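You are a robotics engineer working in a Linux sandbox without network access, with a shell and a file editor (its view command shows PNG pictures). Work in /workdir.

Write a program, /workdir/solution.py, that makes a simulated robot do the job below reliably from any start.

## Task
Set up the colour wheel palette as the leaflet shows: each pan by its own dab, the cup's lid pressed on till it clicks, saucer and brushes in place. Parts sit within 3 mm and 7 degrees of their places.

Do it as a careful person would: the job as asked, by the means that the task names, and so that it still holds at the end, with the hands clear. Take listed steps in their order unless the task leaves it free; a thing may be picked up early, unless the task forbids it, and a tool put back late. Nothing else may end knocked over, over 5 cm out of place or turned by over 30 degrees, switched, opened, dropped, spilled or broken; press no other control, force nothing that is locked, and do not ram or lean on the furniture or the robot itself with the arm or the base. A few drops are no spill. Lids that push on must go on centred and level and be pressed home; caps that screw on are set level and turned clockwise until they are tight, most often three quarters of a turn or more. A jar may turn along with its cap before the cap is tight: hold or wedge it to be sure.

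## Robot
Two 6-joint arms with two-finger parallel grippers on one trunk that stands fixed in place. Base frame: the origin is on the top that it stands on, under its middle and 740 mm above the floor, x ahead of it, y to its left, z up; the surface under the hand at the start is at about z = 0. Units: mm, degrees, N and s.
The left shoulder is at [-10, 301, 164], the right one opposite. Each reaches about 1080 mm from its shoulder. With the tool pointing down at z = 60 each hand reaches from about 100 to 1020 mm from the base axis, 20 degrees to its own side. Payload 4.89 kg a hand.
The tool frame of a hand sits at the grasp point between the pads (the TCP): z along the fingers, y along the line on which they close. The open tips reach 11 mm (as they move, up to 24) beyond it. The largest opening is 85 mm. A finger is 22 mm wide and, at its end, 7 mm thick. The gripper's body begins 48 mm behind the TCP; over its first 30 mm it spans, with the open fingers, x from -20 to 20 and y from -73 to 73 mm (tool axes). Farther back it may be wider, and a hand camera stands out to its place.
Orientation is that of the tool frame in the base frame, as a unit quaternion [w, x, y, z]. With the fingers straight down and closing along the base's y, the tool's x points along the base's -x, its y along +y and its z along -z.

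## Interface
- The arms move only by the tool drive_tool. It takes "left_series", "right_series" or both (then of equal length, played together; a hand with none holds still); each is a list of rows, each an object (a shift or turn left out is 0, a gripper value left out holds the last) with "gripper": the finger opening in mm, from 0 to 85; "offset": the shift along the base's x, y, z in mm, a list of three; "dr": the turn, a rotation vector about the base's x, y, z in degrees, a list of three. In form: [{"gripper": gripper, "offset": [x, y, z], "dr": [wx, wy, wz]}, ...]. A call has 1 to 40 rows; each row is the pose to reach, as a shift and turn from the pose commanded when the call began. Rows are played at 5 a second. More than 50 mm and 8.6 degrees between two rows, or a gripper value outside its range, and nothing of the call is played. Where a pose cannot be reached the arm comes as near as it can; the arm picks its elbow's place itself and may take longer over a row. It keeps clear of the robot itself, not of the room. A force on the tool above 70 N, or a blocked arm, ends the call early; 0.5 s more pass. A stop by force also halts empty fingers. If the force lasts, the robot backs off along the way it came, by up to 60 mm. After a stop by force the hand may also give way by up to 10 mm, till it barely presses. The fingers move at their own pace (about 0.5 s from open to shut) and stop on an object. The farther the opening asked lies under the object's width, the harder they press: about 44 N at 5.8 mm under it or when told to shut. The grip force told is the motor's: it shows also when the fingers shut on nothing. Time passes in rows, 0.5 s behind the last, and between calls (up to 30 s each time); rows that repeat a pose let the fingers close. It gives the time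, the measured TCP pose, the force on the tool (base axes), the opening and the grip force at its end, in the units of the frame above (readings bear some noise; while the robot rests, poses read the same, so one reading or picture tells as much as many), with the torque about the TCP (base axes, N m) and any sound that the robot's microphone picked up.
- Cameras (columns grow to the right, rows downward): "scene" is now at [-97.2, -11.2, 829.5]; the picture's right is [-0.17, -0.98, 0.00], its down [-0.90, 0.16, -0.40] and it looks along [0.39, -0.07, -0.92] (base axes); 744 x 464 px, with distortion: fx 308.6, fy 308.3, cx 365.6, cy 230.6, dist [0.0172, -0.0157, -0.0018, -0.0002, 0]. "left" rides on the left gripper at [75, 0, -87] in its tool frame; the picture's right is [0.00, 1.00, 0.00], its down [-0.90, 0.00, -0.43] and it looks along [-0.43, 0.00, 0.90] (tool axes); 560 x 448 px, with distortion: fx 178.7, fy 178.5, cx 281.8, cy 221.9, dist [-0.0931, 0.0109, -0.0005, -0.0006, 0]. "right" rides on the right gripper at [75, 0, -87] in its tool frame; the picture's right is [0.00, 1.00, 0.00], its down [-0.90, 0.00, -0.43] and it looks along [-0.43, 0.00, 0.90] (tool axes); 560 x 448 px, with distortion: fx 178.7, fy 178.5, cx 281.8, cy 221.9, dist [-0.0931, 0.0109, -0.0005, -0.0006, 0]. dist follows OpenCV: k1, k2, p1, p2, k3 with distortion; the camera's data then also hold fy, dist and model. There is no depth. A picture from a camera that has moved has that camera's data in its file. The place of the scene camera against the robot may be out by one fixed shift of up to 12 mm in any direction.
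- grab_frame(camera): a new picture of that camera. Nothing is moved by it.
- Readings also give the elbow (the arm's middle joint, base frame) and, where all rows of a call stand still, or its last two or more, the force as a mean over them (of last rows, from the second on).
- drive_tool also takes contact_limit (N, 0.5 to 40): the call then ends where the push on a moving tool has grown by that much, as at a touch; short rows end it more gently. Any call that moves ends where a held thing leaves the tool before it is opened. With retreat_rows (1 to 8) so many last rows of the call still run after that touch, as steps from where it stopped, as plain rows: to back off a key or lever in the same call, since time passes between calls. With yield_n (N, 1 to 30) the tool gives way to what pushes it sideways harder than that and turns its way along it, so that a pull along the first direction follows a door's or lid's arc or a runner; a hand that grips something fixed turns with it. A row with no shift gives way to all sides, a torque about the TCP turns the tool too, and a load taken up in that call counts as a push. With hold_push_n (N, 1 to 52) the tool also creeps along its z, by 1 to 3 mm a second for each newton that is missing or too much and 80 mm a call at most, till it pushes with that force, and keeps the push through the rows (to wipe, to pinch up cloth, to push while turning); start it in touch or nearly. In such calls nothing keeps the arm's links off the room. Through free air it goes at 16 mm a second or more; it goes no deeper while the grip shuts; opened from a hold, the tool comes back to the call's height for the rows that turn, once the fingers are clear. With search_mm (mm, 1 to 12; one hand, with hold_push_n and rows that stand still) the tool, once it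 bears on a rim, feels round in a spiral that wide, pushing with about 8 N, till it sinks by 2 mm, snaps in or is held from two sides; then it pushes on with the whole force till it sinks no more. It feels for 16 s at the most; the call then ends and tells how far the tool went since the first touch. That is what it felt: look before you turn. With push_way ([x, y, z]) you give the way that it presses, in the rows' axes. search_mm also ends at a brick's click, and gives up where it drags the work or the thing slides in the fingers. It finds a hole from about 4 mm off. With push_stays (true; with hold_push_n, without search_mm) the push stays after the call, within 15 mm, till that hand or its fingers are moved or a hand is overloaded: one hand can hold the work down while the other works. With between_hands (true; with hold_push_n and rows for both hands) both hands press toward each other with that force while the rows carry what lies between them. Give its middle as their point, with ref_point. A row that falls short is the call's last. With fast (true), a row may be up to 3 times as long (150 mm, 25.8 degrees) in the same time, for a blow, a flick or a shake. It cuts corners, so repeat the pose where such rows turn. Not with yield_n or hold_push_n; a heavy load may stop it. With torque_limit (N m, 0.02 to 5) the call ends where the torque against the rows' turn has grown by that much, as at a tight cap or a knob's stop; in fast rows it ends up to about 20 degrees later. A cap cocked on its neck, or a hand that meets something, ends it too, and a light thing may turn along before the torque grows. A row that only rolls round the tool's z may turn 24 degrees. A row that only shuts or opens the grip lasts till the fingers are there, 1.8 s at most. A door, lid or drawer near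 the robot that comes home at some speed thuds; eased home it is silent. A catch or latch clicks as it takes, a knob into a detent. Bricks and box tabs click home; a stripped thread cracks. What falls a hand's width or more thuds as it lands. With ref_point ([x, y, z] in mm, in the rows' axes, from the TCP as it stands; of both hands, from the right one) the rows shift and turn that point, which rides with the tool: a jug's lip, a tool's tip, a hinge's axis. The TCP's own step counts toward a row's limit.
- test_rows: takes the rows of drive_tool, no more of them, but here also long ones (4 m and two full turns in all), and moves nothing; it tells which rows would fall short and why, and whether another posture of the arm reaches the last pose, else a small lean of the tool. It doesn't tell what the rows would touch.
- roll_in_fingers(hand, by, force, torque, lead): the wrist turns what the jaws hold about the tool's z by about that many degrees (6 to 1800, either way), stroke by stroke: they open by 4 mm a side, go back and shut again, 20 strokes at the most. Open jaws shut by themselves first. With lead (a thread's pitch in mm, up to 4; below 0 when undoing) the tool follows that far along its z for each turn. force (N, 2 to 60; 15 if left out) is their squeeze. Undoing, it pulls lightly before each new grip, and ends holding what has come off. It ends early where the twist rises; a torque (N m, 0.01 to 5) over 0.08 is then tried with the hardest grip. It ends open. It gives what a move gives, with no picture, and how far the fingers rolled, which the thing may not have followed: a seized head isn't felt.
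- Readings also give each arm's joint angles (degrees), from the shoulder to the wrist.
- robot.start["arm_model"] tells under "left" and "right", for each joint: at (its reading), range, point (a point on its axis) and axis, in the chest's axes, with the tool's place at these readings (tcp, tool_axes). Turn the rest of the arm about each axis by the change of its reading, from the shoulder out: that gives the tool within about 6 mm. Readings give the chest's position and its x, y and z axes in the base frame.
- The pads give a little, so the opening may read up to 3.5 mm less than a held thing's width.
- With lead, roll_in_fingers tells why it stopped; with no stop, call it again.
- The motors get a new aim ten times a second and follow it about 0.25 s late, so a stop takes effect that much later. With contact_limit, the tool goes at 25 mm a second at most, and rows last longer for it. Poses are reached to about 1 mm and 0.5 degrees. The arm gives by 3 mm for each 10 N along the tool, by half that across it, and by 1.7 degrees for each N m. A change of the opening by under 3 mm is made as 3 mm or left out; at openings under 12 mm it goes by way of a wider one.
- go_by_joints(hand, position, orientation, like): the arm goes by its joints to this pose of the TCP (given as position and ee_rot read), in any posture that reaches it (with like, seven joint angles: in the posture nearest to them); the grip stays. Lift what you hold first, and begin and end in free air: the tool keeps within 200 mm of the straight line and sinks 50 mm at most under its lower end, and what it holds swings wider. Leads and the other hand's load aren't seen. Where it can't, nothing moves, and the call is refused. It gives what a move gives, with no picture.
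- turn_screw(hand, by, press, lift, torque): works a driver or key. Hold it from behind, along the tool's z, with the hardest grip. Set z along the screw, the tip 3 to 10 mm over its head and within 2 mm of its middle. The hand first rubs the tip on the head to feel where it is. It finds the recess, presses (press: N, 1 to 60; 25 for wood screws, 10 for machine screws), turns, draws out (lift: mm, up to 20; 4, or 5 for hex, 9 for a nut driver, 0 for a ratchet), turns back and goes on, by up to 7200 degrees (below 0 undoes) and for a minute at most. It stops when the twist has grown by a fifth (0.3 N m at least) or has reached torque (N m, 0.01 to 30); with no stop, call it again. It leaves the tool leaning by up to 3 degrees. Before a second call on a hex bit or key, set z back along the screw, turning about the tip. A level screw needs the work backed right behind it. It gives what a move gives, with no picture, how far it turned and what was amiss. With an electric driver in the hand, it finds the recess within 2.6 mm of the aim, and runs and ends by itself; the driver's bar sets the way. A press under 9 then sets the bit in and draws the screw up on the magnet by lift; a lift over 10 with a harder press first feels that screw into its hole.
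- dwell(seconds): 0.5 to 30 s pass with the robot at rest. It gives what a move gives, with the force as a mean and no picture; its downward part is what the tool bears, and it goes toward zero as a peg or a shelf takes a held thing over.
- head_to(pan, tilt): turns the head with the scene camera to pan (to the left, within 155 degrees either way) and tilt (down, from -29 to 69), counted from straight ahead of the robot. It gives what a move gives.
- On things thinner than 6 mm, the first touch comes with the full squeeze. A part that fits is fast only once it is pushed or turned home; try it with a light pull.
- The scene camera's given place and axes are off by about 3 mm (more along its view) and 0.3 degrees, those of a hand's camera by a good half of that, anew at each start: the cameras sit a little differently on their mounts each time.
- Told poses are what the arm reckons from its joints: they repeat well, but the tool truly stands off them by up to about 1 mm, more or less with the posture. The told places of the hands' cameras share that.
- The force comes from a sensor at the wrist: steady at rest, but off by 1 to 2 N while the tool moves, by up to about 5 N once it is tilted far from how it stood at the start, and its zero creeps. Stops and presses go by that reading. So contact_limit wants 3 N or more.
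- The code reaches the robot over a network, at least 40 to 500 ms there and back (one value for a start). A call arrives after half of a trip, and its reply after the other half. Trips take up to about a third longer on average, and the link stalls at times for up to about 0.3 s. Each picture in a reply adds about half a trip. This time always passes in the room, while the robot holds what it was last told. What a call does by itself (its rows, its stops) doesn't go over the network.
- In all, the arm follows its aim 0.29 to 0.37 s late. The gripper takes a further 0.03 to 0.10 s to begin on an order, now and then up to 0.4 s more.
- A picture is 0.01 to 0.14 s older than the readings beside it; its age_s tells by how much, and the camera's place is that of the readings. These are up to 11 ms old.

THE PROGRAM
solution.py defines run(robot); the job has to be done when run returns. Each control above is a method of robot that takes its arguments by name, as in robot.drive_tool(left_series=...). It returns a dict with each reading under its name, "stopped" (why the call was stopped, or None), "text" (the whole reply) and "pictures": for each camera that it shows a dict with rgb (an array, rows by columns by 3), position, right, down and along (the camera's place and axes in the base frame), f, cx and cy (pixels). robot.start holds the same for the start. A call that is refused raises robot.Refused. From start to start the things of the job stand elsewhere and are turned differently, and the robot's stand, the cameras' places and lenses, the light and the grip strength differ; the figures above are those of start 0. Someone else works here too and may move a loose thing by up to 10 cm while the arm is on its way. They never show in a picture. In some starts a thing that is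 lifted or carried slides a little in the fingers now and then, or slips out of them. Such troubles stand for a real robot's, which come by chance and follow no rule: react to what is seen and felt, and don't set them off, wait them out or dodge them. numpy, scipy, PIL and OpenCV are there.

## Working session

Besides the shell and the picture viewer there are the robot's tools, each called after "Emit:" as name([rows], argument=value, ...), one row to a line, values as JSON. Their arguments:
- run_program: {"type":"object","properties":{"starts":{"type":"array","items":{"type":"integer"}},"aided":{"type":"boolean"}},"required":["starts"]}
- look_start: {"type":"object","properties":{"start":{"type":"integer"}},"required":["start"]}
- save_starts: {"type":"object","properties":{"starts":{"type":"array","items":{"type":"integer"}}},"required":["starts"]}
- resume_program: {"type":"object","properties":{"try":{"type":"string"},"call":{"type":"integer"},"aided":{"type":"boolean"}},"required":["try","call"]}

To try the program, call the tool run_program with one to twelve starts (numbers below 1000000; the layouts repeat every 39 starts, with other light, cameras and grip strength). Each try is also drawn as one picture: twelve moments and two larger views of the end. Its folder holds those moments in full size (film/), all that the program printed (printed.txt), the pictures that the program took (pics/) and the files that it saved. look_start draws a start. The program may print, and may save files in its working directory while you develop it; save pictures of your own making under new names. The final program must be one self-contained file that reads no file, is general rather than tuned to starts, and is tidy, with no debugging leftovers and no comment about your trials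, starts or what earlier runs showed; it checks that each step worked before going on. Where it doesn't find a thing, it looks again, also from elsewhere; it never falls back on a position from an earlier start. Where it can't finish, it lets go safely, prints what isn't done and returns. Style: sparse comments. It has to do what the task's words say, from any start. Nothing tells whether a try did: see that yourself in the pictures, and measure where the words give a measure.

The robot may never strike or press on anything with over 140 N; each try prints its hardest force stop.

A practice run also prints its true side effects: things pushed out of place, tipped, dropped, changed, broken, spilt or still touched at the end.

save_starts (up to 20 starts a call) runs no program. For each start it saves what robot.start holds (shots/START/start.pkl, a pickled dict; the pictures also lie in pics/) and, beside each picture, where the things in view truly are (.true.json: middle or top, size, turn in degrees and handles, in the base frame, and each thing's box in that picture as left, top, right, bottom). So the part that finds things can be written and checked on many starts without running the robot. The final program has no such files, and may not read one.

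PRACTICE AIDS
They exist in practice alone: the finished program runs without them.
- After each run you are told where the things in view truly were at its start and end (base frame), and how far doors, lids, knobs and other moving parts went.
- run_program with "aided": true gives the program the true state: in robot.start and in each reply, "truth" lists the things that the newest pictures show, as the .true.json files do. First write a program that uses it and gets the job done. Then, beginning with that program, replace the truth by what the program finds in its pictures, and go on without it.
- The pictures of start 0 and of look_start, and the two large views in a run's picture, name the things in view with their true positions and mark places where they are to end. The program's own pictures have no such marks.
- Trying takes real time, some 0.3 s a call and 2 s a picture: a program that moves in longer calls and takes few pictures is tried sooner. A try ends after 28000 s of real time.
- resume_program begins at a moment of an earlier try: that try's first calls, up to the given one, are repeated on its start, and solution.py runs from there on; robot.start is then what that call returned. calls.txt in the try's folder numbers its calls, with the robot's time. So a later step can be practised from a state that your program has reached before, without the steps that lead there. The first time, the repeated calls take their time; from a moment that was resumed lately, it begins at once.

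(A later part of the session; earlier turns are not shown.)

View /workdir/tmp/endm.png

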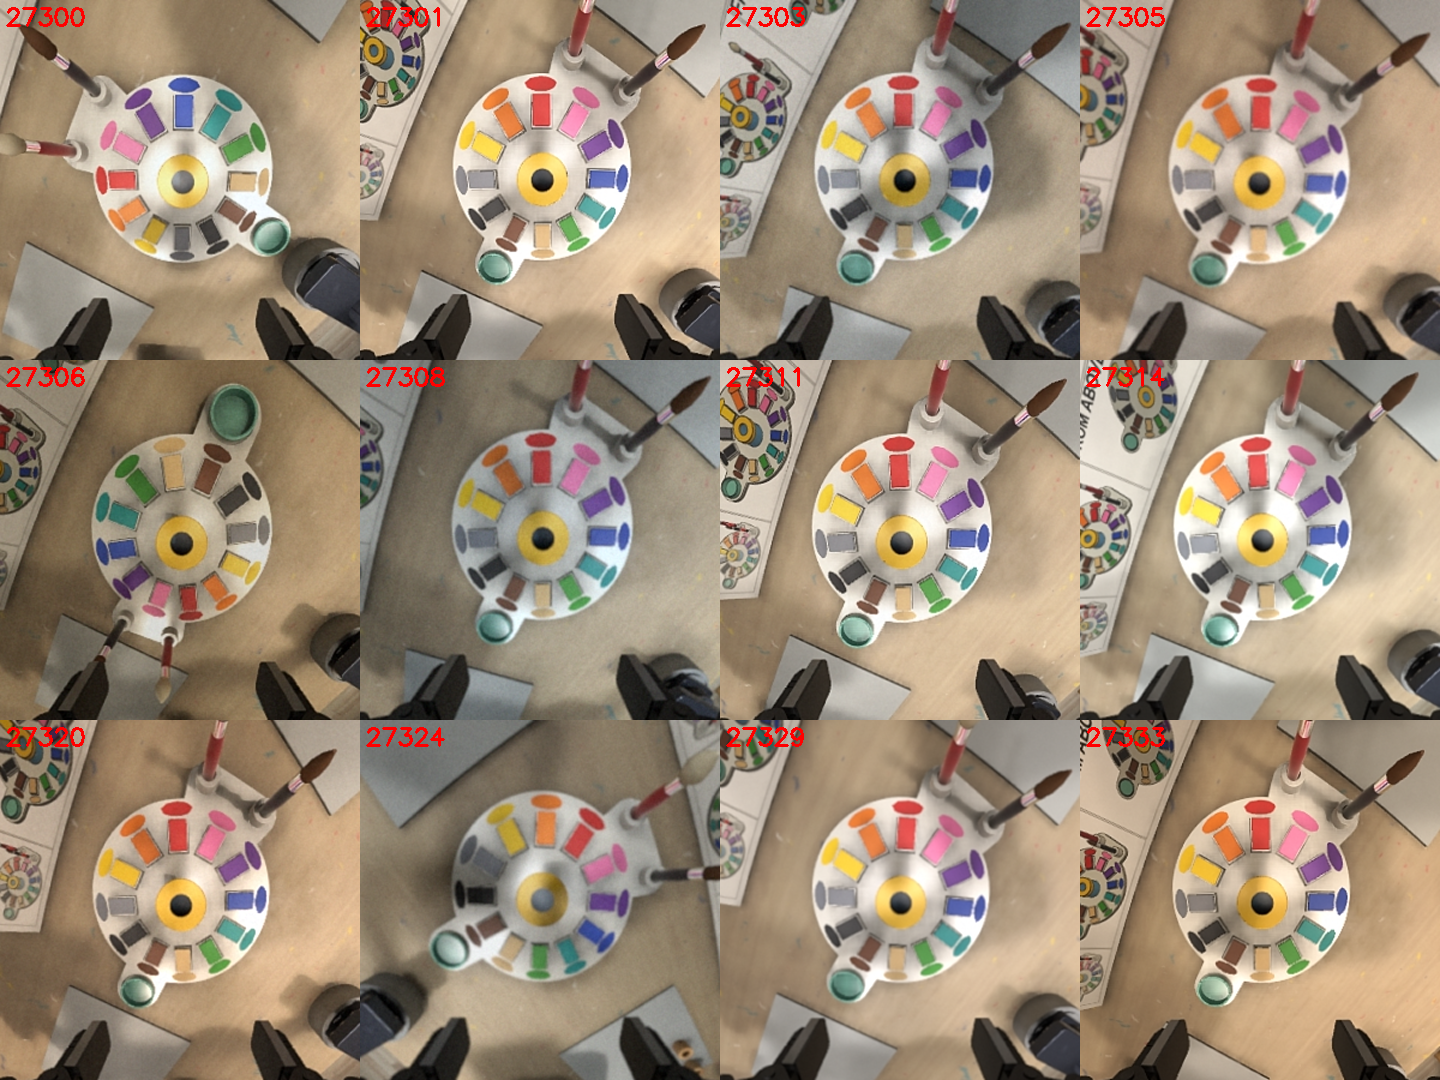

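View /workdir/runs/064_start27324/film.png

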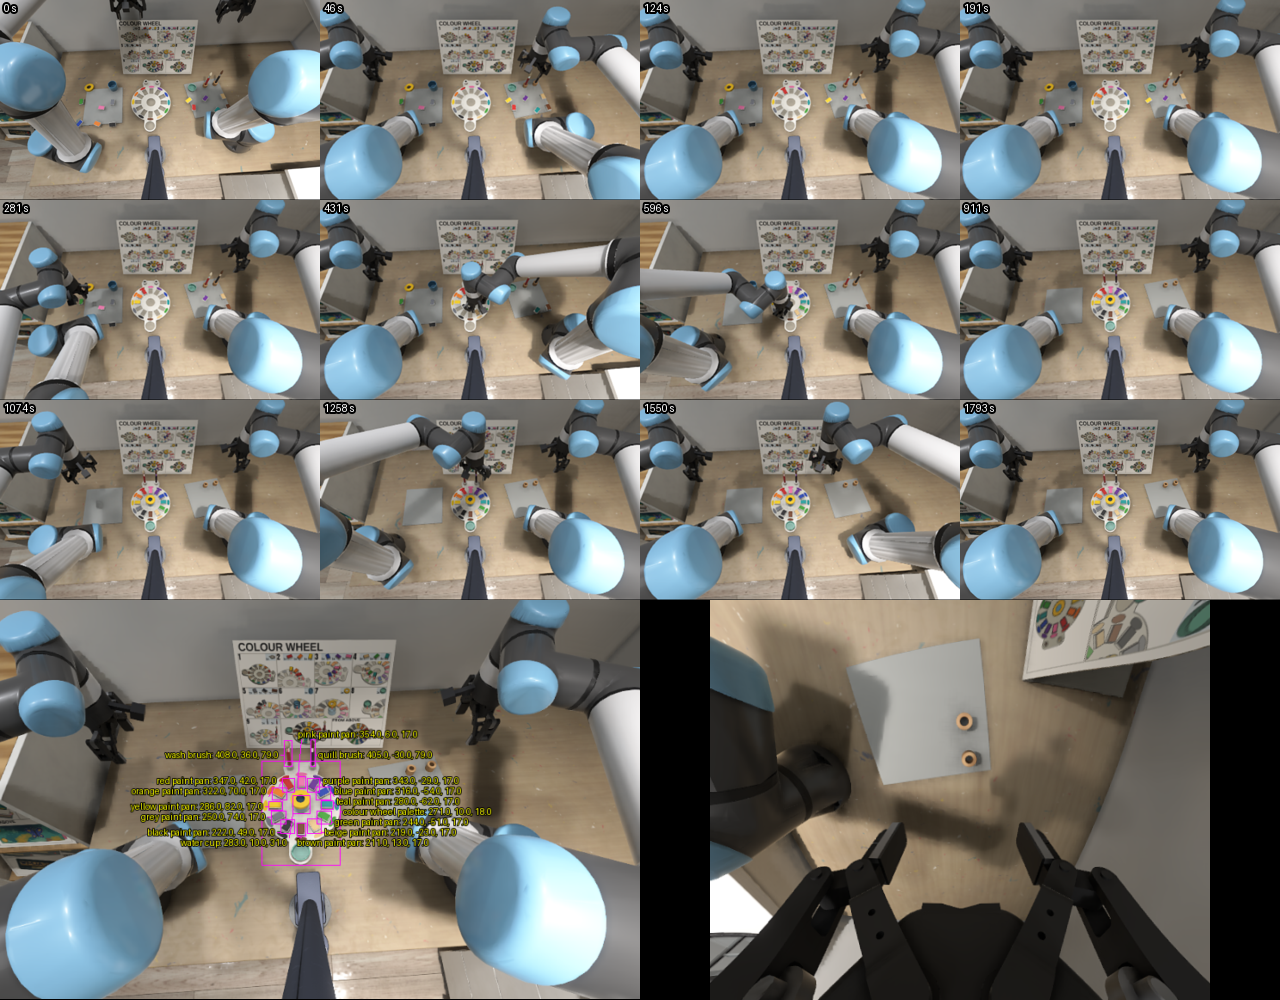

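```bash
cd /workdir && cat src/d_job.py
```

```text
# ---------------------------------------------------------------- the job

def back(T, distance):
    return T @ frame(-distance * UP)


class Region:
    """A patch of the table, or the palette's deck, with the views that show it."""

    def __init__(self, views, middle, half, deck):
        self.views, self.middle, self.half, self.deck = views, middle, half, deck
        self.ground = PALETTE_TOP - 3 if deck else MAT - 2

    def area(self, step):
        return [middle + np.arange(-half, half, step) for middle, half in zip(self.middle, self.half)]


class Job:
    def __init__(self, robot):
        self.robot, self.state = robot, robot.start
        self.arms = [Arm(self, 'left', 1), Arm(self, 'right', -1)]
        self.parts = leaflet_parts(self.on_deck)
        self.cup, self.lid = (next(part for part in self.parts if part.name == name) for name in ('cup', 'lid'))
        self.palette, self.middle_y, self.surveys, self.clicked = None, 0., 0, False
        self.holders = []

    def listen(self, reply):
        if self.cup.done and re.search('heard:.*(snap|click)', reply['text']):
            self.clicked = True

    # ------------------------------------------------------------ the room

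    def furniture_distance(self, p):
        """Distance to the leaflet behind the palette, the back wall, the side panel and the table."""
        x, y, z = p[..., 0], p[..., 1] - self.middle_y, p[..., 2]
        leaflet = np.max([(440 + .55 * z - x) * .87, z - 285, abs(y) - 310], 0)
        return np.min([leaflet, 700 - x, np.max([545 - y, z - 240, 190 - x], 0), z], 0)

    def deck(self):
        return [block(apply(self.palette, (x, 0, 0)), PALETTE_TOP, radius)
                for x, radius in ((0, 110), (-136, 31), (95, 45))]

    def blocks(self, skip=None, deck=True):
        found = [block(apply(self.palette, (123.6, y, 0)), SOCKET_TOP, 13) for y in (-33.1, 33.1)]
        if not self.surveys:
            found += [block((300, self.middle_y + y), 150, 0, (170, 150)) for y in (-330, 330)]
        for part in self.parts:
            if part is not skip and part.pose is not None and all(part is not arm.held for arm in self.arms):
                found += part.blocks()
                if part.lost and isinstance(part, Brush):
                    found.append(block(self.seat(part)[:3, 3], 150, 10))
        return found + self.holders + self.deck() * deck

    def on_deck(self, p):
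        return block_distance(p * [1, 1, 0], self.deck()) < 0

    def sunk(self, part, T):
        """How deep the part would reach into the table or the palette at that pose."""
        return (WELL_FLOOR if self.on_deck(part.middle(T)) else 0) - 1 - part.lowest(T)

    def grounded(self, part, T):
        return shifted(T, max(self.sunk(part, T), 0) * UP)

    def plausible(self, part, T):
        return self.sunk(part, T) < 5 and not part.doubted(T)

    def seat(self, part):
        return self.palette @ part.seat

    def rise(self):
        """Lifts hands that start low, perhaps behind the leaflet, straight up."""
        for arm in self.arms:
            if arm.pose[2, 3] < 335 and arm.line(shifted(arm.pose, (340 - arm.pose[2, 3]) * UP), 30):
                raise Trouble('the hand cannot rise')

    def park(self, arm):
        goal = tool_pose([370, self.middle_y + arm.side * 400, 220, 90 * arm.side, 0, 0])
        if arm.off(goal)[0] > 5:
            arm.travel(goal, None if arm.held else 85.)

    # ------------------------------------------------------------ finding things

    def place_palette(self, views, start, reaches=(7, 4, 2, 1)):
        x, backing = fit_palette(views, start, reaches)
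        if len(backing) > 50 and backing.mean() > .42:
            self.palette = flat_pose(x)
            return True
        return False

    def palette_coords(self):
        return np.r_[self.palette[:2, 3], heading(self.palette[:3, 0])]

    def find_palette(self):
        pictures = self.robot.start['pictures']
        views = [View(pictures['scene'])] + [View(pictures[arm.name], arm) for arm in self.arms]
        for pan, tilt in ((0, 66), (20, 60), (-20, 60), (None, None)):
            score, x = max((spot_palette(view) for view in views), key=lambda found: found[0])
            if score > .5:
                self.palette, self.middle_y = flat_pose(x), x[1]
                return
            if pan is not None:
                self.state = self.robot.head_to(pan=pan, tilt=tilt)
                views = [View(self.robot.grab_frame(camera='scene')['pictures']['scene'])]
        raise Trouble('the palette is not in sight')

    def track_palette(self, arm, view):
        """Updates the palette's pose from the view; returns False if that took a look from elsewhere."""
        if self.place_palette([view], self.palette_coords()):
            return True
        for variant in range(3):
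            score, x = spot_palette(view)
            if score > .5 and self.place_palette([view], x):
                return variant == 0
            arm.travel(shifted(self.lookout(arm, variant), 60 * UP))
            view = arm.look()
        raise Trouble('the palette is not in sight')

    def lookout(self, arm, variant=0):
        x, y, yaw = ((375, 250, 0), (400, 330, -25), (350, 160, 30), (400, 480, 60))[variant]
        return tool_pose([x, self.middle_y + arm.side * y, 220, yaw * arm.side, 0, 0])

    def circle_palette(self, arm):
        """Views of the palette from three sides, as far as the arm gets there."""
        views = []
        tall = self.surveys and any((part.done or part.lost) and isinstance(part, Brush) for part in self.parts)
        for yaw in arm.side * np.array([60, -30, -120]):
            place = self.palette[:3, 3] + yawed(yaw)[:, 0] * 60 + UP * (205 if tall else 125)
            try:
                arm.travel(tool_pose([*place, yaw, 0, 0]), 85.)
                views.append(arm.look())
            except NoWay:
                continue
        return views

    def calibrate(self, arm):
        """Learns from the palette where the hand's camera really sits and what its colour cast is."""
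        views = self.circle_palette(arm)
        starts = [self.palette_coords()] + [x for score, x in map(spot_palette, views) if score > .5]
        for start in starts if len(views) > 1 else ():
            x, backing = fit_palette(views, start, (12, 9, 7, 4, 2, 1, 1), arm)
            if backing.mean() > .55 and norm(x[4:]) < 16:
                self.palette, self.middle_y = flat_pose(x), x[1]
                arm.camera_shift, arm.calibrated = x[4:], True
                arm.white = white_balance(views, self.palette)
                return
        self.palette = flat_pose(starts[-1])
        raise Trouble(f'the {arm.name} camera does not show the palette clearly')

    def overlook(self, arm, variant, with_deck):
        """Looks at the arm's side of the table, and perhaps the palette's deck; leaves the arm parked."""
        self.park(arm.other)
        arm.travel(self.lookout(arm, variant), 85.)
        views, regions, outer = [arm.look()], [], variant == 3
        if not arm.calibrated:
            self.calibrate(arm)
        elif not outer:
            self.track_palette(arm, views[0])
        if self.surveys and with_deck:
            regions.append(Region(self.circle_palette(arm), self.palette[:2, 3], (175, 175), True))
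        self.park(arm)
        middle = (315, self.middle_y + arm.side * (600 if outer else 260))
        return [r for r in regions if r.views] + [Region(views + [arm.look()], middle, (255, 300), False)]

    def survey(self, arms, variant=0):
        """Looks over those arms' sides for the lost parts and for the loose ones believed to be there."""
        regions = [region for arm in arms for region in self.overlook(arm, variant, arm is arms[0])]
        self.surveys += 1
        wanted = [part for part in self.parts
                  if not part.done and (part.lost or (variant == 0 and self.arms_for(part)[0] in arms))]
        for part in wanted:
            part.lost = True
        for part in wanted:
            if not isinstance(part, Pan):
                self.find_by_colour(part, regions)
        self.find_pans([part for part in wanted if isinstance(part, Pan)], regions)
        for part in wanted:
            if part.lost:
                self.find_fallen(part, regions)

    def candidates(self, regions, spot, count):
        """The best places from spot in each region at which a lost part could be, as (score, pose, views)."""
        known = STAND + [b for part in self.parts if not part.lost for b in part.blocks()]
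        for region in regions:
            found = []
            for score, T in sorted(spot(region.views, region.area, region.ground), key=lambda f: -f[0]):
                p = apply(T, 8 * UP) * [1, 1, 0]
                inside = block_distance(p, self.deck())
                if (block_distance(p, known) > 4 and self.furniture_distance(p + 10 * UP - [25, 0, 0]) > 5
                        and (inside < 12 if region.deck else inside > 4)):
                    found.append((score, T, region.views))
            yield from found[:count]

    def find_by_colour(self, part, regions):
        for score, T, views in sorted(self.candidates(regions, part.spot, 6), key=lambda f: -f[0]):
            if score > .55:
                T, backing = part.measure(views, T)
                if np.nanmax(np.r_[backing, 0]) > .35 and part.coloured(views, T) > .45 and self.plausible(part, T):
                    return part.found(self.grounded(part, T), views)

    def find_pans(self, pans, regions):
        def spot(views, area, ground):
            tops = spot_rectangles(views, *area(1.25), ground + 17, (16, 10))
            return [(score, shifted(T, -17 * UP)) for score, T in tops]

        if not pans:
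            return
        found, costs = [], []
        for score, start, views in self.candidates(regions, spot, 14):
            T, backing = pans[0].measure(views, start)
            middle, looks = pans[0].middle(T), pans[0].looks(views, T)
            doubt = (5 * max(1.4 - score - np.nan_to_num(backing).max(), 0)
                     + max(abs(middle[2] - start[2, 3] - 8) - 6, 0) / 2)
            new = all(norm(middle - pans[0].middle(other)) > 14 for other, _ in found)
            if new and pans[0].upright(T):
                found.append((self.grounded(pans[0], T), views))
                costs.append([pan.unlike(looks, T) + doubt if self.plausible(pan, T) else 9 for pan in pans])
        costs = np.vstack(costs + [np.full((len(pans), len(pans)), 4.)])
        for k, n in zip(*linear_sum_assignment(costs)):
            if k < len(found):
                pans[n].found(*found[k])

    def find_fallen(self, part, regions, least=1.3):
        for score, T, views in self.candidates(regions, part.spot_fallen, 4):
            T, backing = part.measure(views, T)
            if part.coloured(views, T) > .5 and self.plausible(part, T):
                rating = score / 2 + mean_backing(backing) + part.coloured(views, T) / 2
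                part.hunches.append((rating, self.grounded(part, T), views))
        part.follow_hunch(least)

    def find_beside(self, pan, view):
        """Searches a close view for a clear sight of the pan near where it was believed to be."""
        before, middle = pan.pose, pan.middle(pan.pose)
        regions = [Region([view], middle[:2], (55, 55), self.on_deck(middle))]
        self.find_pans([pan], regions)
        if pan.lost:
            self.find_fallen(pan, regions, 1.5)
        if pan.lost or not pan.measure([view], pan.pose)[1][0] > .5:
            pan.pose, pan.lost, pan.hunches = before, True, []

    def arms_for(self, part):
        """Both arms, the one on the part's side first."""
        left = part.pose is None or part.pose[1, 3] > self.middle_y
        return self.arms if left else self.arms[::-1]

    def search(self, part):
        for variant in range(4):
            self.survey(self.arms_for(part)[:1] if variant == 0 else self.arms, variant)
            if part.lost and variant == 0 and isinstance(part, Brush):
                before = part.pose
                self.inspect(part)
                part.pose = before if part.lost else part.pose
            if not part.lost:
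                return
            part.misses = part.misses[:len(part.misses) * (variant == 0)]
        part.follow_hunch(1.15)
        if part.lost:
            raise NoWay('not found')

    def look_across(self, arm, part, *tools):
        """A view of the part from another side than those from which the camera sees it at these tool poses."""
        middle = part.middle(part.pose)
        yaw, top = arm.coords(tools[-1])[3], middle[2] + part.rest(part.pose)[1][2] / 2
        turn, ahead, aside, up = (a.ravel() for a in np.meshgrid(
            range(-120, 121, 30), (-20, 30, 80), (-60, 0, 60), (65, 115)))
        turned = yawed(yaw + turn)
        poses = frame(middle * [1, 1, 0] + (turned @ np.c_[ahead, aside, top + up][..., None])[..., 0], turned @ DOWN)
        rays = (poses @ CAMERA)[:, :3] - middle
        apart = np.min([angle_between(rays, (tool @ CAMERA)[:3] - middle) for tool in tools], 0)
        slant = angle_between(rays, UP)
        cost = (np.maximum(45 - apart, 0) / 8 + abs(turn) / 90 + norm(rays) / 60
                + np.maximum(slant - 30, 0) / 8 + np.maximum(part.least_slant - slant, 0))
        room = arm.clearance(poses, self.blocks(), max(arm.width, 40))
        for k in [k for k in np.argsort(cost) if room[k] > 12][:4]:
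            try:
                arm.travel(poses[k], max(arm.width, 40))
                return [arm.look()]
            except NoWay:
                continue
        return []

    def observe(self, part, views):
        """Measures the part again; the newest view must show it about where it was believed to be."""
        T, backing = part.measure(views, part.pose)
        colour = max(part.coloured(views[-1:], T), part.coloured(part.views + views, T) * (backing[-1] > .42))
        if not (backing[-1] > .33 and colour > .5 and self.sunk(part, T) < 6):
            part.missed()
            if isinstance(part, Pan):
                self.find_beside(part, views[-1])
            raise Trouble('it is not where it was')
        part.pose = self.grounded(part, T)

    def look_closely(self, part):
        """Measures the part again from two sides, close by."""
        arm, views = self.arms_for(part)[0], []
        self.park(arm.other)
        for _ in range(2):
            views += self.look_across(arm, part, arm.pose)
        if views:
            self.observe(part, views if len(views) > 1 else part.views + views)
            part.found(part.pose, views)

    # ------------------------------------------------------------ choosing a grip

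    def seat_poses(self, arm, part, grip, width):
        """The tool poses that put the held part in its place, as (room, pose)."""
        poses = self.seat(part) @ frame(R=yawed(np.array(part.seat_turns, float))) @ grip
< truncated lines 309-353 >
...se @ grip
            try:
                arm.travel(back(goal, part.above), opening)
            except NoWay:
                continue
            if arm.reaches(np.array([back(goal, d) for d in np.linspace(part.above, 0, 4)])):
                return arm, grip, width, direct

    # ------------------------------------------------------------ handling

    def pick(self, part):
        """Takes the part up; returns the arm, and whether the grip will do to set the part in its place."""
        try:
            arm, grip, *_ = next(self.grip_choices(part))
        except NoWay:
            self.look_closely(part)
            arm, grip, *_ = next(self.grip_choices(part))
        views = self.look_across(arm, part, back(part.pose @ grip, part.above))
        if views:
            self.observe(part, part.views + views)
        for _ in range(4):
            arm, grip, width, direct = self.reach_for(part)
            views.append(arm.look())
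            self.observe(part, views if len(views) > 1 else part.views + views)
            shift, turn = arm.off(back(part.pose @ grip, part.above))
            if shift < 4 and turn < 6:
                break
        else:
            part.lost = True
            raise Trouble('the looks at it do not agree')
        part.views, goal = views, part.pose @ grip
        part.tried_grips.append(grip)
        arm.settle(back(goal, part.above - 4))
        arm.line(goal, 6, contact_limit=6)
        if arm.off(goal)[0] > 4.5:
            raise Trouble('the hand stopped short of the grip')
        arm.fingers(width - part.squeeze)
        if not width - part.squeeze + .7 < arm.reading('opening') < width + 3:
            opening = arm.reading('opening')
            part.missed()
            arm.fingers(max(opening, width) + 10)
            raise Trouble(f'the grip missed ({opening} mm)')
        grip = inverse(part.pose) @ arm.pose
        if isinstance(part, Brush):
            self.holders += part.holder()
        arm.take(part, grip)
        if arm.line(shifted(arm.pose, (part.depth + 22) * UP), 12):
            raise Trouble('stopped while lifting')
        arm.check_hold()
        return arm, direct

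    def carry_over(self, arm, part):
        """Brings the part over its place and returns the turn about its axis with which it is to go in."""
        seats = self.seat_poses(arm, part, arm.grip, arm.width)
        costs = [max(7 - room, 0) / 1.5 + abs(arm.coords(T)[3] - arm.coords(arm.pose)[3]) / 90 for room, T in seats]
        for k in [k for k in np.argsort(costs) if seats[k][0] > 1][:5]:
            try:
                arm.travel(shifted(seats[k][1], (part.depth + 22) * UP))
            except NoWay:
                continue
            if arm.reaches(np.array([shifted(seats[k][1], d * UP) for d in (20, 10, 0)])):
                return frame(R=yawed(part.seat_turns[k]))
        raise NoWay('its place cannot be reached with this grip')

    def measure_in_hand(self, arm, view):
        """Corrects the grip by where the picture shows the held part."""
        part, tool = arm.held, view.tool
        start = tool @ inverse(arm.grip)
        play, swivel, reaches = [4, .5, .7], [.5, 2, .5], NARROW
        if isinstance(part, Brush):
            if angle_between(start[:3, 2], -tool[:3, 2]) < 24:
                return
            play, swivel, reaches = [.3, .3, .3], [.5, 8, .5], (10, *WIDE)

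        def prior(T):
            shift = (part.middle(T) - part.middle(start)) @ tool[:3, :3]
            return np.r_[shift / play, rotvec(T[:3, :3] @ start[:3, :3].T) @ tool[:3, :3] / swivel]

        T, backing = part.fit([view], start, reaches, prior)
        if len(backing[0]) > 8 and backing[0].mean() > .45:
            arm.take(part, inverse(T) @ tool)

    def insert(self, arm, part):
        turn = self.carry_over(arm, part)
        view = arm.look()
        if not self.track_palette(arm, view):
            turn = self.carry_over(arm, part)
        for spiral in (4, 8):
            arm.check_hold()
            self.measure_in_hand(arm, view)
            goal = self.seat(part) @ turn @ arm.grip
            arm.settle(shifted(goal, (part.depth + 6) * UP))
            if self.lower(arm, part, goal, spiral):
                return
            arm.line(shifted(goal, (part.depth + 22) * UP))
            view = arm.look()
            self.place_palette([view], self.palette_coords())
        raise Trouble('it does not go in')

    def lower(self, arm, part, goal, spiral):
        """Lowers the held part by touch; where it bears on a rim, feels round for the way in."""
        def is_in(slack):
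            return arm.pose[2, 3] < goal[2, 3] + part.depth * slack or (part is self.lid and self.clicked)

        for force in part.pushes:
            arm.line(shifted(arm.pose, (goal[2, 3] - 4 - arm.pose[2, 3]) * UP), 1.5, contact_limit=force)
            arm.check_hold()
            if is_in(.55 if part is self.lid else .3):
                return True
        arm.drive([{'offset': [0, 0, 0]}] * 2, hold_push_n=8, search_mm=spiral, push_way=[0, 0, -1])
        return is_in(.55)

    def withdraw(self, arm, part):
        """Opens the fingers and backs away from the part; less widely and more slowly beside a neighbour."""
        tight = arm.clearance(arm.pose, self.blocks(part, deck=False), arm.width + 7, np.zeros((0, 4)))[0] < 3
        arm.let_go(arm.width + (4.5 if tight else 7))
        goal = back(arm.pose, part.above + 4)
        if tight or arm.line(goal, 12, contact_limit=15):
            arm.line(goal, 2.5, contact_limit=15)

    def press_lid(self, arm):
        """Presses on the lid with both fingertips, unless they feel it sitting cocked on the rim."""
        width = 32.
        top = apply(self.seat(self.lid), UP * (self.lid.size[2] + fingertip(width)))
        goal = tool_pose([*top, arm.coords(arm.pose)[3], 0, 0])
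        arm.line(shifted(goal, 16 * UP))
        arm.fingers(width)
        arm.line(shifted(goal, -4 * UP), 1.5, contact_limit=4)
        touch = arm.pose
        presses = ((18, 34), (24, 40)) if touch[2, 3] < goal[2, 3] + 5 else ()
        for depth, force in presses:
            arm.line(shifted(touch, -depth * UP), 1., contact_limit=force)
            arm.line(shifted(touch, 2 * UP))
            if self.clicked:
                break
        arm.line(shifted(goal, 20 * UP))
        arm.fingers(65)

    def set_aside(self, arm):
        """Puts the held part down on free table, as nearly upright as the hand can."""
        part, blocks = arm.held, self.blocks()
        yaw, lean = (a.ravel() for a in np.meshgrid(range(-180, 180, 30), range(-70, 71, 5)))
        lying = frame(R=yawed(yaw) @ rotation(np.outer(lean, [0, 1, 0])) @ DOWN) @ inverse(arm.grip)
        cost = np.array([part.awkward(T) for T in lying]) + abs(lean) / 20
        lying[:, :3, 3] = [-part.middle(T) * [1, 1, 0] - part.lowest(T) * UP + T[:3, 3] for T in lying]
        spots = [np.array([x, self.middle_y + arm.side * y, 0]) for x in (490, 540) for y in (390, 440)]
        for spot in sorted(spots, key=lambda p: -min(block_distance(p, blocks), 70))[:3]:
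            tools = shifted(lying, spot) @ arm.grip
            room = arm.clearance(shifted(tools, 7 * UP), blocks, arm.width + 7, np.zeros((0, 4)))
            total = cost + np.maximum(14 - room, 0) / 4 + norm(rotvec(tools[:, :3, :3] @ arm.pose[:3, :3].T)) / 90
            for k in [k for k in np.argsort(total) if room[k] > 3.5][:4]:
                try:
                    arm.travel(shifted(tools[k], 22 * UP))
                except NoWay:
                    continue
                arm.line(shifted(tools[k], -4 * UP), 1.5, contact_limit=4)
                if arm.pose[2, 3] > tools[k][2, 3] + 11:  # it has met another thing
                    arm.line(shifted(arm.pose, 25 * UP))
                    break
                self.withdraw(arm, part)
                part.pose = part.levelled(part.pose)
                part.pose = shifted(part.pose, (spot[2] - part.lowest(part.pose)) * UP)
                return
        raise Trouble('there is nowhere to put it down')

    def at_seat(self, part, view):
        """A quick check: does this one view agree closely with the part being in its place?"""
        seat = self.seat(part)
        T, backing = part.fit([view], seat, NARROW, lambda T: np.r_[T[2, 3] - seat[2, 3], T[:2, 2] * 50] * 3)
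        return (len(backing[0]) > 8 and backing[0].mean() > .5 and norm((T - seat)[:2, 3]) < part.play / 2
                and part.twist(T, seat) < 4 and part.recognised([view], T, seat))

    def examine(self, part, views):
        """Measures the part near its place from several sides, and notes whether it is in it."""
        seat = self.seat(part)
        T, backing = part.measure(views, seat)
        x, y, z = part.middle(T) - part.middle(seat)
        part.lost = not (np.nanmax(np.r_[backing, 0]) > .33 and part.recognised(views, T, seat) and z > -5)
        on_rim = part.tilt(T) > 11 or z + part.tilt(T) / 5 > part.play + .3
        part.done = (not part.lost and not on_rim and norm([x, y, max(z, z / -2)]) < part.play
                     and part.twist(T, seat) < 7)
        part.pose, part.views = (seat if part.done or part.lost else T), list(views)

    def confirm(self, arm, part):
        """Checks from two sides, and in doubt from a third, that the part is in its place."""
        views = [arm.look()]
        for _ in range(2):
            part.pose = self.seat(part)
            views += self.look_across(arm, part, *(view.tool for view in views))
            self.place_palette(views, self.palette_coords())
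            self.examine(part, views)
            if part.done:
                return

    def inspect(self, part):
        """Checks the part's place from close by; one camera alone can't declare it gone or no longer in place."""
        was_done, part.pose = part.done, self.seat(part)
        for arm in self.arms_for(part):
            self.park(arm.other)
            if self.look_across(arm, part, arm.pose):
                self.confirm(arm, part)
                if part.done or not (part.lost or was_done):
                    return

    def compare_pans(self, views):
        """Judges the paints in the wells against each other, and notes pans that are clearly in another's well."""
        pans = [part for part in self.parts if isinstance(part, Pan) and part.done]
        looks = [pan.looks(views, self.seat(pan)) for pan in pans]
        costs = np.array([[min(mismatch(seen, pan.paint, .27), 5) ** 2 for pan in pans] for seen in looks], ndmin=2)
        costs = np.where(np.eye(len(pans)), costs - 2, np.where(costs < 7, costs, 999))
        for well, k in zip(*linear_sum_assignment(costs)):
            if well != k:
                pans[k].found(self.seat(pans[well]), views)
                pans[k].done = False

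    def review(self):
        """Looks all placed parts over once more."""
        arm = min(self.arms, key=lambda arm: norm((arm.pose - self.palette)[:2, 3]))
        self.park(arm.other)
        views = self.circle_palette(arm)
        if views:
            self.track_palette(arm, views[-1])
            self.place_palette(views, self.palette_coords())
            self.compare_pans(views)
        for part in self.parts:
            covered = part is self.cup and self.clicked
            if part.done and not covered and not any(self.at_seat(part, view) for view in views):
                self.inspect(part)

    def in_the_way(self, part):
        """Loose parts that lie where this one is to go."""
        points = apply(self.seat(part), part.balls[:, :3])
        return [other for other in self.parts if not (other is part or other.lost or other.done)
                and block_distance(points, other.blocks()).min() < 0]

    def place(self, part):
        """One try at bringing the part to its place, or a step nearer to it."""
        if part.lost:
            self.search(part)
        if part is not self.lid and norm(part.middle(part.pose) - part.middle(self.seat(part))) < 5:
            self.inspect(part)
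        if part.done or part.lost:
            return
        for other in self.in_the_way(part):
            self.set_aside(self.pick(other)[0])
        arm, direct = self.pick(part)
        if not direct:
            return self.set_aside(arm)
        self.insert(arm, part)
        self.withdraw(arm, part)
        if part is self.lid:
            self.press_lid(arm)
        self.confirm(arm, part)
        if part is self.lid and not self.clicked:
            part.done = False
            raise Trouble('it did not click')

    def put_down(self, arm):
        try:
            self.set_aside(arm)
        except Trouble:
            if arm.held:
                height = arm.held.lowest(arm.pose @ inverse(arm.grip))
                arm.line(shifted(arm.pose, -(height + 3) * UP), 6, contact_limit=5)
                self.withdraw(arm, arm.held)

    def recover(self):
        """After a failed step: puts down what is held and gets the fingers clear."""
        for arm in self.arms:
            try:
                if arm.holds():
                    self.put_down(arm)
                elif arm.held:
                    arm.held.lost = True
                    arm.let_go(arm.width + 7)
                if arm.pose[2, 3] < 110:
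                    arm.line(back(arm.pose, 40), contact_limit=15)
            except Trouble as trouble:
                print(f'{arm.name} hand: {trouble}')

    def attempt(self, what, step, *args):
        """Runs the step; returns what went wrong in it, if anything did."""
        try:
            step(*args)
        except (Trouble, ValueError, IndexError, cv2.error) as trouble:
            print(f'{what}: {trouble}')
            self.recover()
            return trouble

    def wants_work(self, part):
        return not part.done and (part is not self.lid or (self.cup.done and not self.clicked))

    def persist(self, part):
        """Keeps trying to place the part, unless it turns out twice that it cannot be found or reached."""
        dead_ends = 0
        for _ in range(7):
            if self.wants_work(part) and dead_ends < 2:
                dead_ends += isinstance(self.attempt(part.name, self.place, part), NoWay)

    def work(self):
        self.find_palette()
        self.rise()
        for variant in range(3):
            if not self.attempt('survey', self.survey, self.arms, variant):
                break
        for _ in range(3):
            for part in self.parts:
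                self.persist(part)
            self.attempt('last look', self.review)
            if not any(self.wants_work(part) for part in self.parts):
                break
        for arm in self.arms:
            self.attempt(arm.name + ' hand', self.park, arm)


def run(robot):
    job = Job(robot)
    job.attempt('stopped', job.work)
    undone = [part.name for part in job.parts if not part.done]
    print('Not done: ' + ', '.join(undone) if undone else 'Everything is in its place.')
```

```bash
cd /workdir && sed -n '/^class Pan/,$p' src/b_parts.py; cat rp.py
```

```text
class Pan(Part):
    size = (34, 22, 16)
    solid = cuboid((-15.7, 15.7), (-9.7, 9.7), (12.5, 15.5))
    cake = cuboid(np.linspace(-11, 11, 6), (-5, 0, 5), [15.5])
    dab = cuboid((25, 27.5, 30), range(-8, 9, 4), [PALETTE_TOP - WELL_FLOOR])
    body = cuboid((-17, 17), (-11, 11), (0, 12))
    balls = np.c_[cuboid((-14, 0, 14), (-8, 8), (3, 13)), np.full(12, 3.5)]
    seat_turns, lows = (0, 180), (6, 8, 9.5)
    attitudes = [rotation([roll, 0, 0]) @ yawed(yaw)
                 for roll, yaw in ((0, 0), (90, 0), (-90, 0), (180, 0), (90, 90), (-90, 90))]

    def __init__(self, colour, on_deck):
        angle, *self.paint = PAINTS[colour]
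        self.on_deck = on_deck
        super().__init__(colour + ' pan', frame(R=yawed(angle)) @ frame([72, 0, WELL_FLOOR]))

    @property
    def roll_axis(self):
        return int(abs(self.pose[2, 0]) > .65)

    def top_face(self, T):
        return self.body[np.argsort(apply(T, self.body)[:, 2])[4:]]

    def contour(self, view, T):
        return silhouette(view, T, self.solid if self.upright(T) else self.top_face(T))

    def colour(self, views, T):
        """The colour of the paint, or of the body's upper face if the pan has fallen over."""
        if self.upright(T):
            points = self.cake
        else:
            face = self.top_face(T)
            points = np.vstack([face * t + face.mean(0) * (1 - t) for t in (.15, .3, .45, .6)])
        rgb = seen_colours(views, apply(T, points))
        rgb = rgb[np.argsort(rgb.max(1))][:max((rgb.max(1) < 235).sum(), len(rgb) // 3)]
        return np.median(rgb, 0) if len(rgb) else np.ones(3)

    def slope(self, views, T):
        return leaving(self.colour(views, T)) if self.upright(T) else lambda inner, outer: whitening(outer, inner)

    def looks(self, views, T):
        """Tint of the paint, and its lightness against the surroundings."""
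        colour = self.colour(views, T)
        around = seen_colours(views, ring(30) + self.middle(T) * [1, 1, 0] + UP * MAT).mean(1)
        return np.r_[tint(colour), np.log((colour.mean() + 5) / (np.median(np.r_[around, 150]) + 5))]

    def coloured(self, views, T):
        looks = self.looks(views, T)
        if self.upright(T):
            return 1.3 - self.unlike(looks, T, .45) / 5
        return 1.1 - mismatch(looks, BARE_WHITE, .3) / 6 + (self.paint_edge(views, T) - .3) / 2 * (T[2, 2] > -.7)

    def recognised(self, views, T, seat):
        """Overexposed paint loses its colour, but still looks like the dab beside it."""
        def like_dab(view):
            dab = seen_colours([view], apply(seat, self.dab))
            return len(dab) > 5 and norm(tint(np.median(dab, 0)) - tint(self.colour([view], T))) < .065

        glaring = [view for view in views if self.upright(T) and view.overexposed(apply(T, self.cake))]
        return super().recognised(views, T, seat) or any(like_dab(view) for view in glaring)

    def paint_edge(self, views, T):
        """0 to 1: how well the strip of paint shows beside the upper wall of a pan that has fallen over."""
        long_side, _, up = self.rest(T)[0][:3, :3].T
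        edge = (np.outer(np.linspace(-.75, .75, 9), long_side) + up) * [15.7, 9.7, 0]
        rgb = seen_colours(views, apply(T, np.vstack([edge + z * UP for z in (13.5, 14.5)])))
        hue, saturation, lightness = self.paint
        expected = np.r_[2.5 * saturation * yawed(hue)[:2, 0], (lightness - BARE_WHITE[2]) / 3]
        step = (shades(rgb) - shades(self.colour(views, T))) * [1, 1, 1 / 3] / dot(expected, expected)
        along = step @ expected
        across = norm(step * norm(expected) - np.outer(along, unit(expected)))
        return np.clip(along - across, 0, 1).sum() / max(len(rgb), 1)

    def laid(self, T, attitude):
        """The pose in which the pan lies where it is at T, but in another attitude."""
        other = frame(R=yawed(heading((T @ self.rest(T)[0])[:3, 0])) @ attitude)
        aside = (self.middle(T) - self.middle(other)) * [1, 1, 0]
        return shifted(other, aside + (self.lowest(T) - self.lowest(other)) * UP)

    def measure(self, views, start, reaches=WIDE):
        if self.upright(start):
            return Part.measure(self, views, start, reaches)
        starts = [start] + [self.laid(start, attitude) for attitude in self.attitudes]
        return max((Part.measure(self, views, T, reaches) for T in starts),
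                   key=lambda found: 2 * mean_backing(found[1]) + min(self.coloured(views, found[0]), 1.1))

    def spot_fallen(self, views, area, ground):
        found = []
        for k, half, height in ((1, (17, 6.3), 22), (3, (17, 11), 16), (4, (11, 6.3), 34)):
            turn = frame(R=self.attitudes[k])
            for score, face in spot_rectangles(views, *area(1.25), ground + height, half):
                T = face @ turn @ frame(-self.top_face(turn).mean(0))
                found.append((score - mismatch(self.looks(views, T), BARE_WHITE, .3) / 12, T))
        return found

    def unlike(self, looks, T, spread=.27):
        """How unlike this pan's paint those looks at the pose T are; about 1 is usual."""
        own, rival = mismatch(looks, self.paint, spread), mismatch(looks, BARE_WHITE, .25)
        if self.on_deck(T[:3, 3]):
            rival = min(rival, mismatch(looks, EMPTY_WELL, .17))
        return own + 3 * (rival + 1 < own)


class Round(Part):
    """The cup and the saucer; they are measured by the inner edge of their rims."""

    def __init__(self, name, seat, radius, height, rim, low, hues, saturation):
        self.size, self.radius, self.lows = (2 * radius, 2 * radius, height), radius, (low, low + 3)
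        self.hues, self.saturation, self.solid = hues, saturation, ring(rim, height, 40)
        self.balls = np.c_[np.vstack([ring(radius - 4, z, 8) for z in (4, height - 4)]), np.full(16, 4.5)]
        super().__init__(name, seat)

    def slope(self, views, T):
        return whitening

    def likeness(self, rgb):
        return np.max([hue_match(rgb, hue, self.saturation) for hue in self.hues], 0)

    def coloured(self, views, T):
        rgb = seen_colours(views, apply(T, ring(19, self.size[2])))
        return self.likeness(rgb).sum() / max(len(rgb), 1)

    def spot(self, views, area, ground):
        """Rated places where the views show a ring of this part's colour and size."""
        xs, ys = area(2.)
        radius = norm(plane(*[np.arange(-44, 44.1, 2)] * 2, 0))
        band, outside = (radius > 14) & (radius < 24), (radius > 35) & (radius < 44)
        kernel, total, count = band / band.sum() - .6 * outside / outside.sum(), 0, 0
        for view in views:
            rgb, seen = view.top_view(xs, ys, self.size[2] + ground)
            total = total + cv2.filter2D(self.likeness(rgb) * seen, -1, kernel) * seen
            count = count + seen
        total = total / np.maximum(count, 1.3)
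        return [(score, frame([x, y, ground])) for score, x, y, _ in peaks(total, xs, ys, 6, 15)]


class Lid(Round):
    level_bonus, squeeze, depth, pushes, play = .05, 6, 8, (4, 8, 16), 4

    def __init__(self):
        hues = (54, 66)  # the second when overexposed
        super().__init__('lid', frame([0, 0, WELL_FLOOR + 36]), 26.5, 12, 26.8, 2.5, hues, .15)
        self.solid = np.vstack([ring(26.8, z, 40) for z in (0, 12)])

    def slope(self, views, T):
        def rate(inner, outer):
            red, green, blue = np.moveaxis(inner - outer, -1, 0)
            return np.maximum(((red + green) / 2 - blue) / 70, -blue / 100)

        return rate


class Brush(Part):
    size = (12, 12, 140)
    solid = cuboid([0], [0], (22, 92))
    balls = np.c_[cuboid([0], [0], np.linspace(7, 133, 10)), np.full(10, 7.5)]
    radius, lows, squeeze, depth = 6, [73.5], 8, SOCKET_TOP - WELL_FLOOR
    least_slant, roll_axis, play = 22, 1, 4

    def __init__(self, name, side, red):
        super().__init__(name, frame([123.6, 33.1 * side, WELL_FLOOR]))
        self.red = red

    def awkward(self, T):
        return abs(angle_between(T[:3, 2], UP) - 90) / 3

    def hidden(self, T):
        """How much of the foot is inside a holder."""
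        return 22 * (self.upright(T) and T[2, 3] < 20)

    def holder(self):
        return [block(self.pose[:3, 3], 29, 12)] if self.upright(self.pose) else []

    def blocks(self):
        return super().blocks() + self.holder()

    def handle(self, rgb):
        """Grows with a colour's likeness to this brush's handle."""
        return tint(rgb) @ np.float32([3, -3]) if self.red else -np.log(rgb.max(-1) + 15)

    def slope(self, views, T):
        return lambda inner, outer: self.handle(inner) - self.handle(outer)

    def contour(self, view, T):
        """The flanks of the handle and the fronts of its ends."""
        front = unit(apply(inverse(T), view.origin) * [1, 1, 0])
        side, foot = np.cross(UP, front), self.hidden(T)
        pairs = [(5.4 * s * side + z * UP, s * side) for s in (-1, 1) for z in np.linspace(foot + 12, 86, 14)]
        pairs += [(5 * front * (z > 0) + s * side + z * UP, way * UP)
                  for z, way in ((foot, -1), (92, 1)) for s in (-1.5, 0, 1.5)]
        points, outward = np.array(pairs).transpose(1, 0, 2)
        return points, unit(view.project(apply(T, points + outward)) - view.project(apply(T, points)))

    def evidence(self, views, feet, axis=UP):
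        """For each of the feet, how well slanting views show the handle with its ferrule, and a holder round it."""
        total, count, foot = 0, 0, 22 * (axis[2] > .65)
        for view in views:
            ray = view.origin - feet - 100 * axis
            side = unit(np.cross(axis, ray))
            front = np.cross(side, axis)

            def likeness(z, aside=0):
                return self.handle(view.sample(feet + z * axis + aside * side + 5 * front * (aside == 0))[0])

            flanks = [likeness(z) - np.maximum(likeness(z, -11), likeness(z, 11)) for z in range(foot + 12, 90, 9)]
            ends = np.clip([likeness(85) - likeness(101), likeness(foot + 12) - likeness(foot - 10)], -.3, .5)
            holder = [hue_match(view.sample(feet + 22 * axis + 9 * way)[0], 25, .08) for way in (front, side, -side)]
            weight = view.sample(feet + 60 * axis)[1] * np.clip((angle_between(ray, axis) - 8.5) / 13, 0, 1)
            total = total + weight * np.array([np.clip(flanks, -.3, .5).mean(0) + ends.mean(0), np.mean(holder, 0)])
            count = count + weight
        return total / np.maximum(count, .5)

    def coloured(self, views, T):
        return self.evidence(views, T[None, :3, 3], T[:3, 2])[0, 0] + .1

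    def spot(self, views, area, ground):
        xs, ys = area(2.)
        handle, holder = self.evidence(views, plane(xs, ys, MAT))
        score = cv2.GaussianBlur(handle + holder / 2 - .5, (0, 0), .7)
        return [(score, frame([x, y, MAT])) for score, x, y, _ in peaks(score, xs, ys, 6, 10)]

    def spot_fallen(self, views, area, ground):
        def rate(image):
            ridge = np.clip(image - np.maximum(np.roll(image, 5, 0), np.roll(image, -5, 0)), -.3, .5)
            beyond = np.minimum(*(np.roll(cv2.blur(ridge, (7, 1)), s, 1) for s in (-28, 28)))
            return 2 * cv2.blur(ridge, (43, 1)) - np.maximum(beyond, 0) * 2

        xs, ys = area(2.)
        tops, seens = zip(*(view.top_view(xs, ys, ground + 6) for view in views))
        plain = self.handle(np.float32([[150] * 3]))
        layers = [np.where(seen, self.handle(rgb), plain) for rgb, seen in zip(tops, seens)]
        best, angles = best_turns(rate, layers, seens, range(0, 180, 5))
        return [(score, frame([x, y, ground + 6], yawed(angles[at]) @ rotation([0, 90, 0])) @ frame(-46 * UP))
                for score, x, y, at in peaks(best, xs, ys, 12, 20)]

    def tuft(self, views, T):
        """How much the ferrule and the hair stand out where they would be at this pose."""
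        total = 0
        for view in views:
            side = unit(np.cross(T[:3, 2], view.origin - apply(T, 110 * UP)))
            line = apply(T, cuboid([0], [0], range(98, 128, 3)))
            rgb, seen = view.sample(line + np.multiply.outer([0, -10, 10], side)[:, None])
            total += (np.minimum(norm(shades(rgb[1:]) - shades(rgb[0])).min(0), .4) * seen[0]).mean()
        return total

    def measure(self, views, start, reaches=WIDE):
        if not self.upright(start):
            T, backing = Part.measure(self, views, start, (12, 9, *reaches))
            turned = T @ frame(92 * UP, rotation([180, 0, 0]))
            if self.tuft(views, turned) > self.tuft(views, T):
                return Part.measure(self, views, turned, reaches)
            return T, backing
        T, backing = self.fit(views, start, reaches, lambda T: np.r_[T[2, 3] - start[2, 3], T[:2, 2] * 100])
        slants = [angle_between(view.origin - apply(T, 100 * UP), UP) for view in views]
        return T, np.array([b.mean() if len(b) > 8 and slant > 14 else np.nan for b, slant in zip(backing, slants)])


def leaflet_parts(on_deck):
    return [Pan(colour, on_deck) for colour in PAINTS] + [
        Round('cup', frame([0, 0, WELL_FLOOR]), 24, 44, 22.3, 22, [-150], .07), Lid(),
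        Round('saucer', frame([-136, 0, WELL_FLOOR]), 24, 18, 21, 7.5, [168], .05),
        Brush('quill brush', -1, False), Brush('wash brush', 1, True)]
import sys,json,cv2,numpy as np,glob,os
sys.path.insert(0,'/workdir')
import solution as S
from solution import *
np.set_printoptions(precision=2,suppress=True,linewidth=200)
class FA:
    def __init__(s): s.camera_shift=np.zeros(3); s.white=np.ones(3); s.w=85
    def reading(s,k): return s.w
CAMR=np.array([[0,1,0],[-.9,0,-.43],[-.43,0,.9]]); u,_,v=np.linalg.svd(CAMR); CAMR=u@v
def load(d,name,arm,w=85):
    j=json.load(open(f'{d}/pics/{name}.json')); j['rgb']=cv2.imread(f'{d}/pics/{name}.png')[...,::-1]
    A=np.array([j['right'],j['down'],j['along']]); R=A.T@CAMR
    arm.pose=frame(np.array(j['position'])-R@[75,0,-87],R); arm.w=w
    return View(j,arm)
def calib(d,names,arm):
    vs=[load(d,n,arm) for n in names]
    sc,x=max((spot_palette(v) for v in vs),key=lambda f:f[0])
    x,b=fit_palette(vs,x); x,b=fit_palette(vs,x[:3],(7,4,2,1,1),arm)
    arm.camera_shift=x[4:]; arm.white=white_balance(vs,flat_pose(x)); return flat_pose(x)
```

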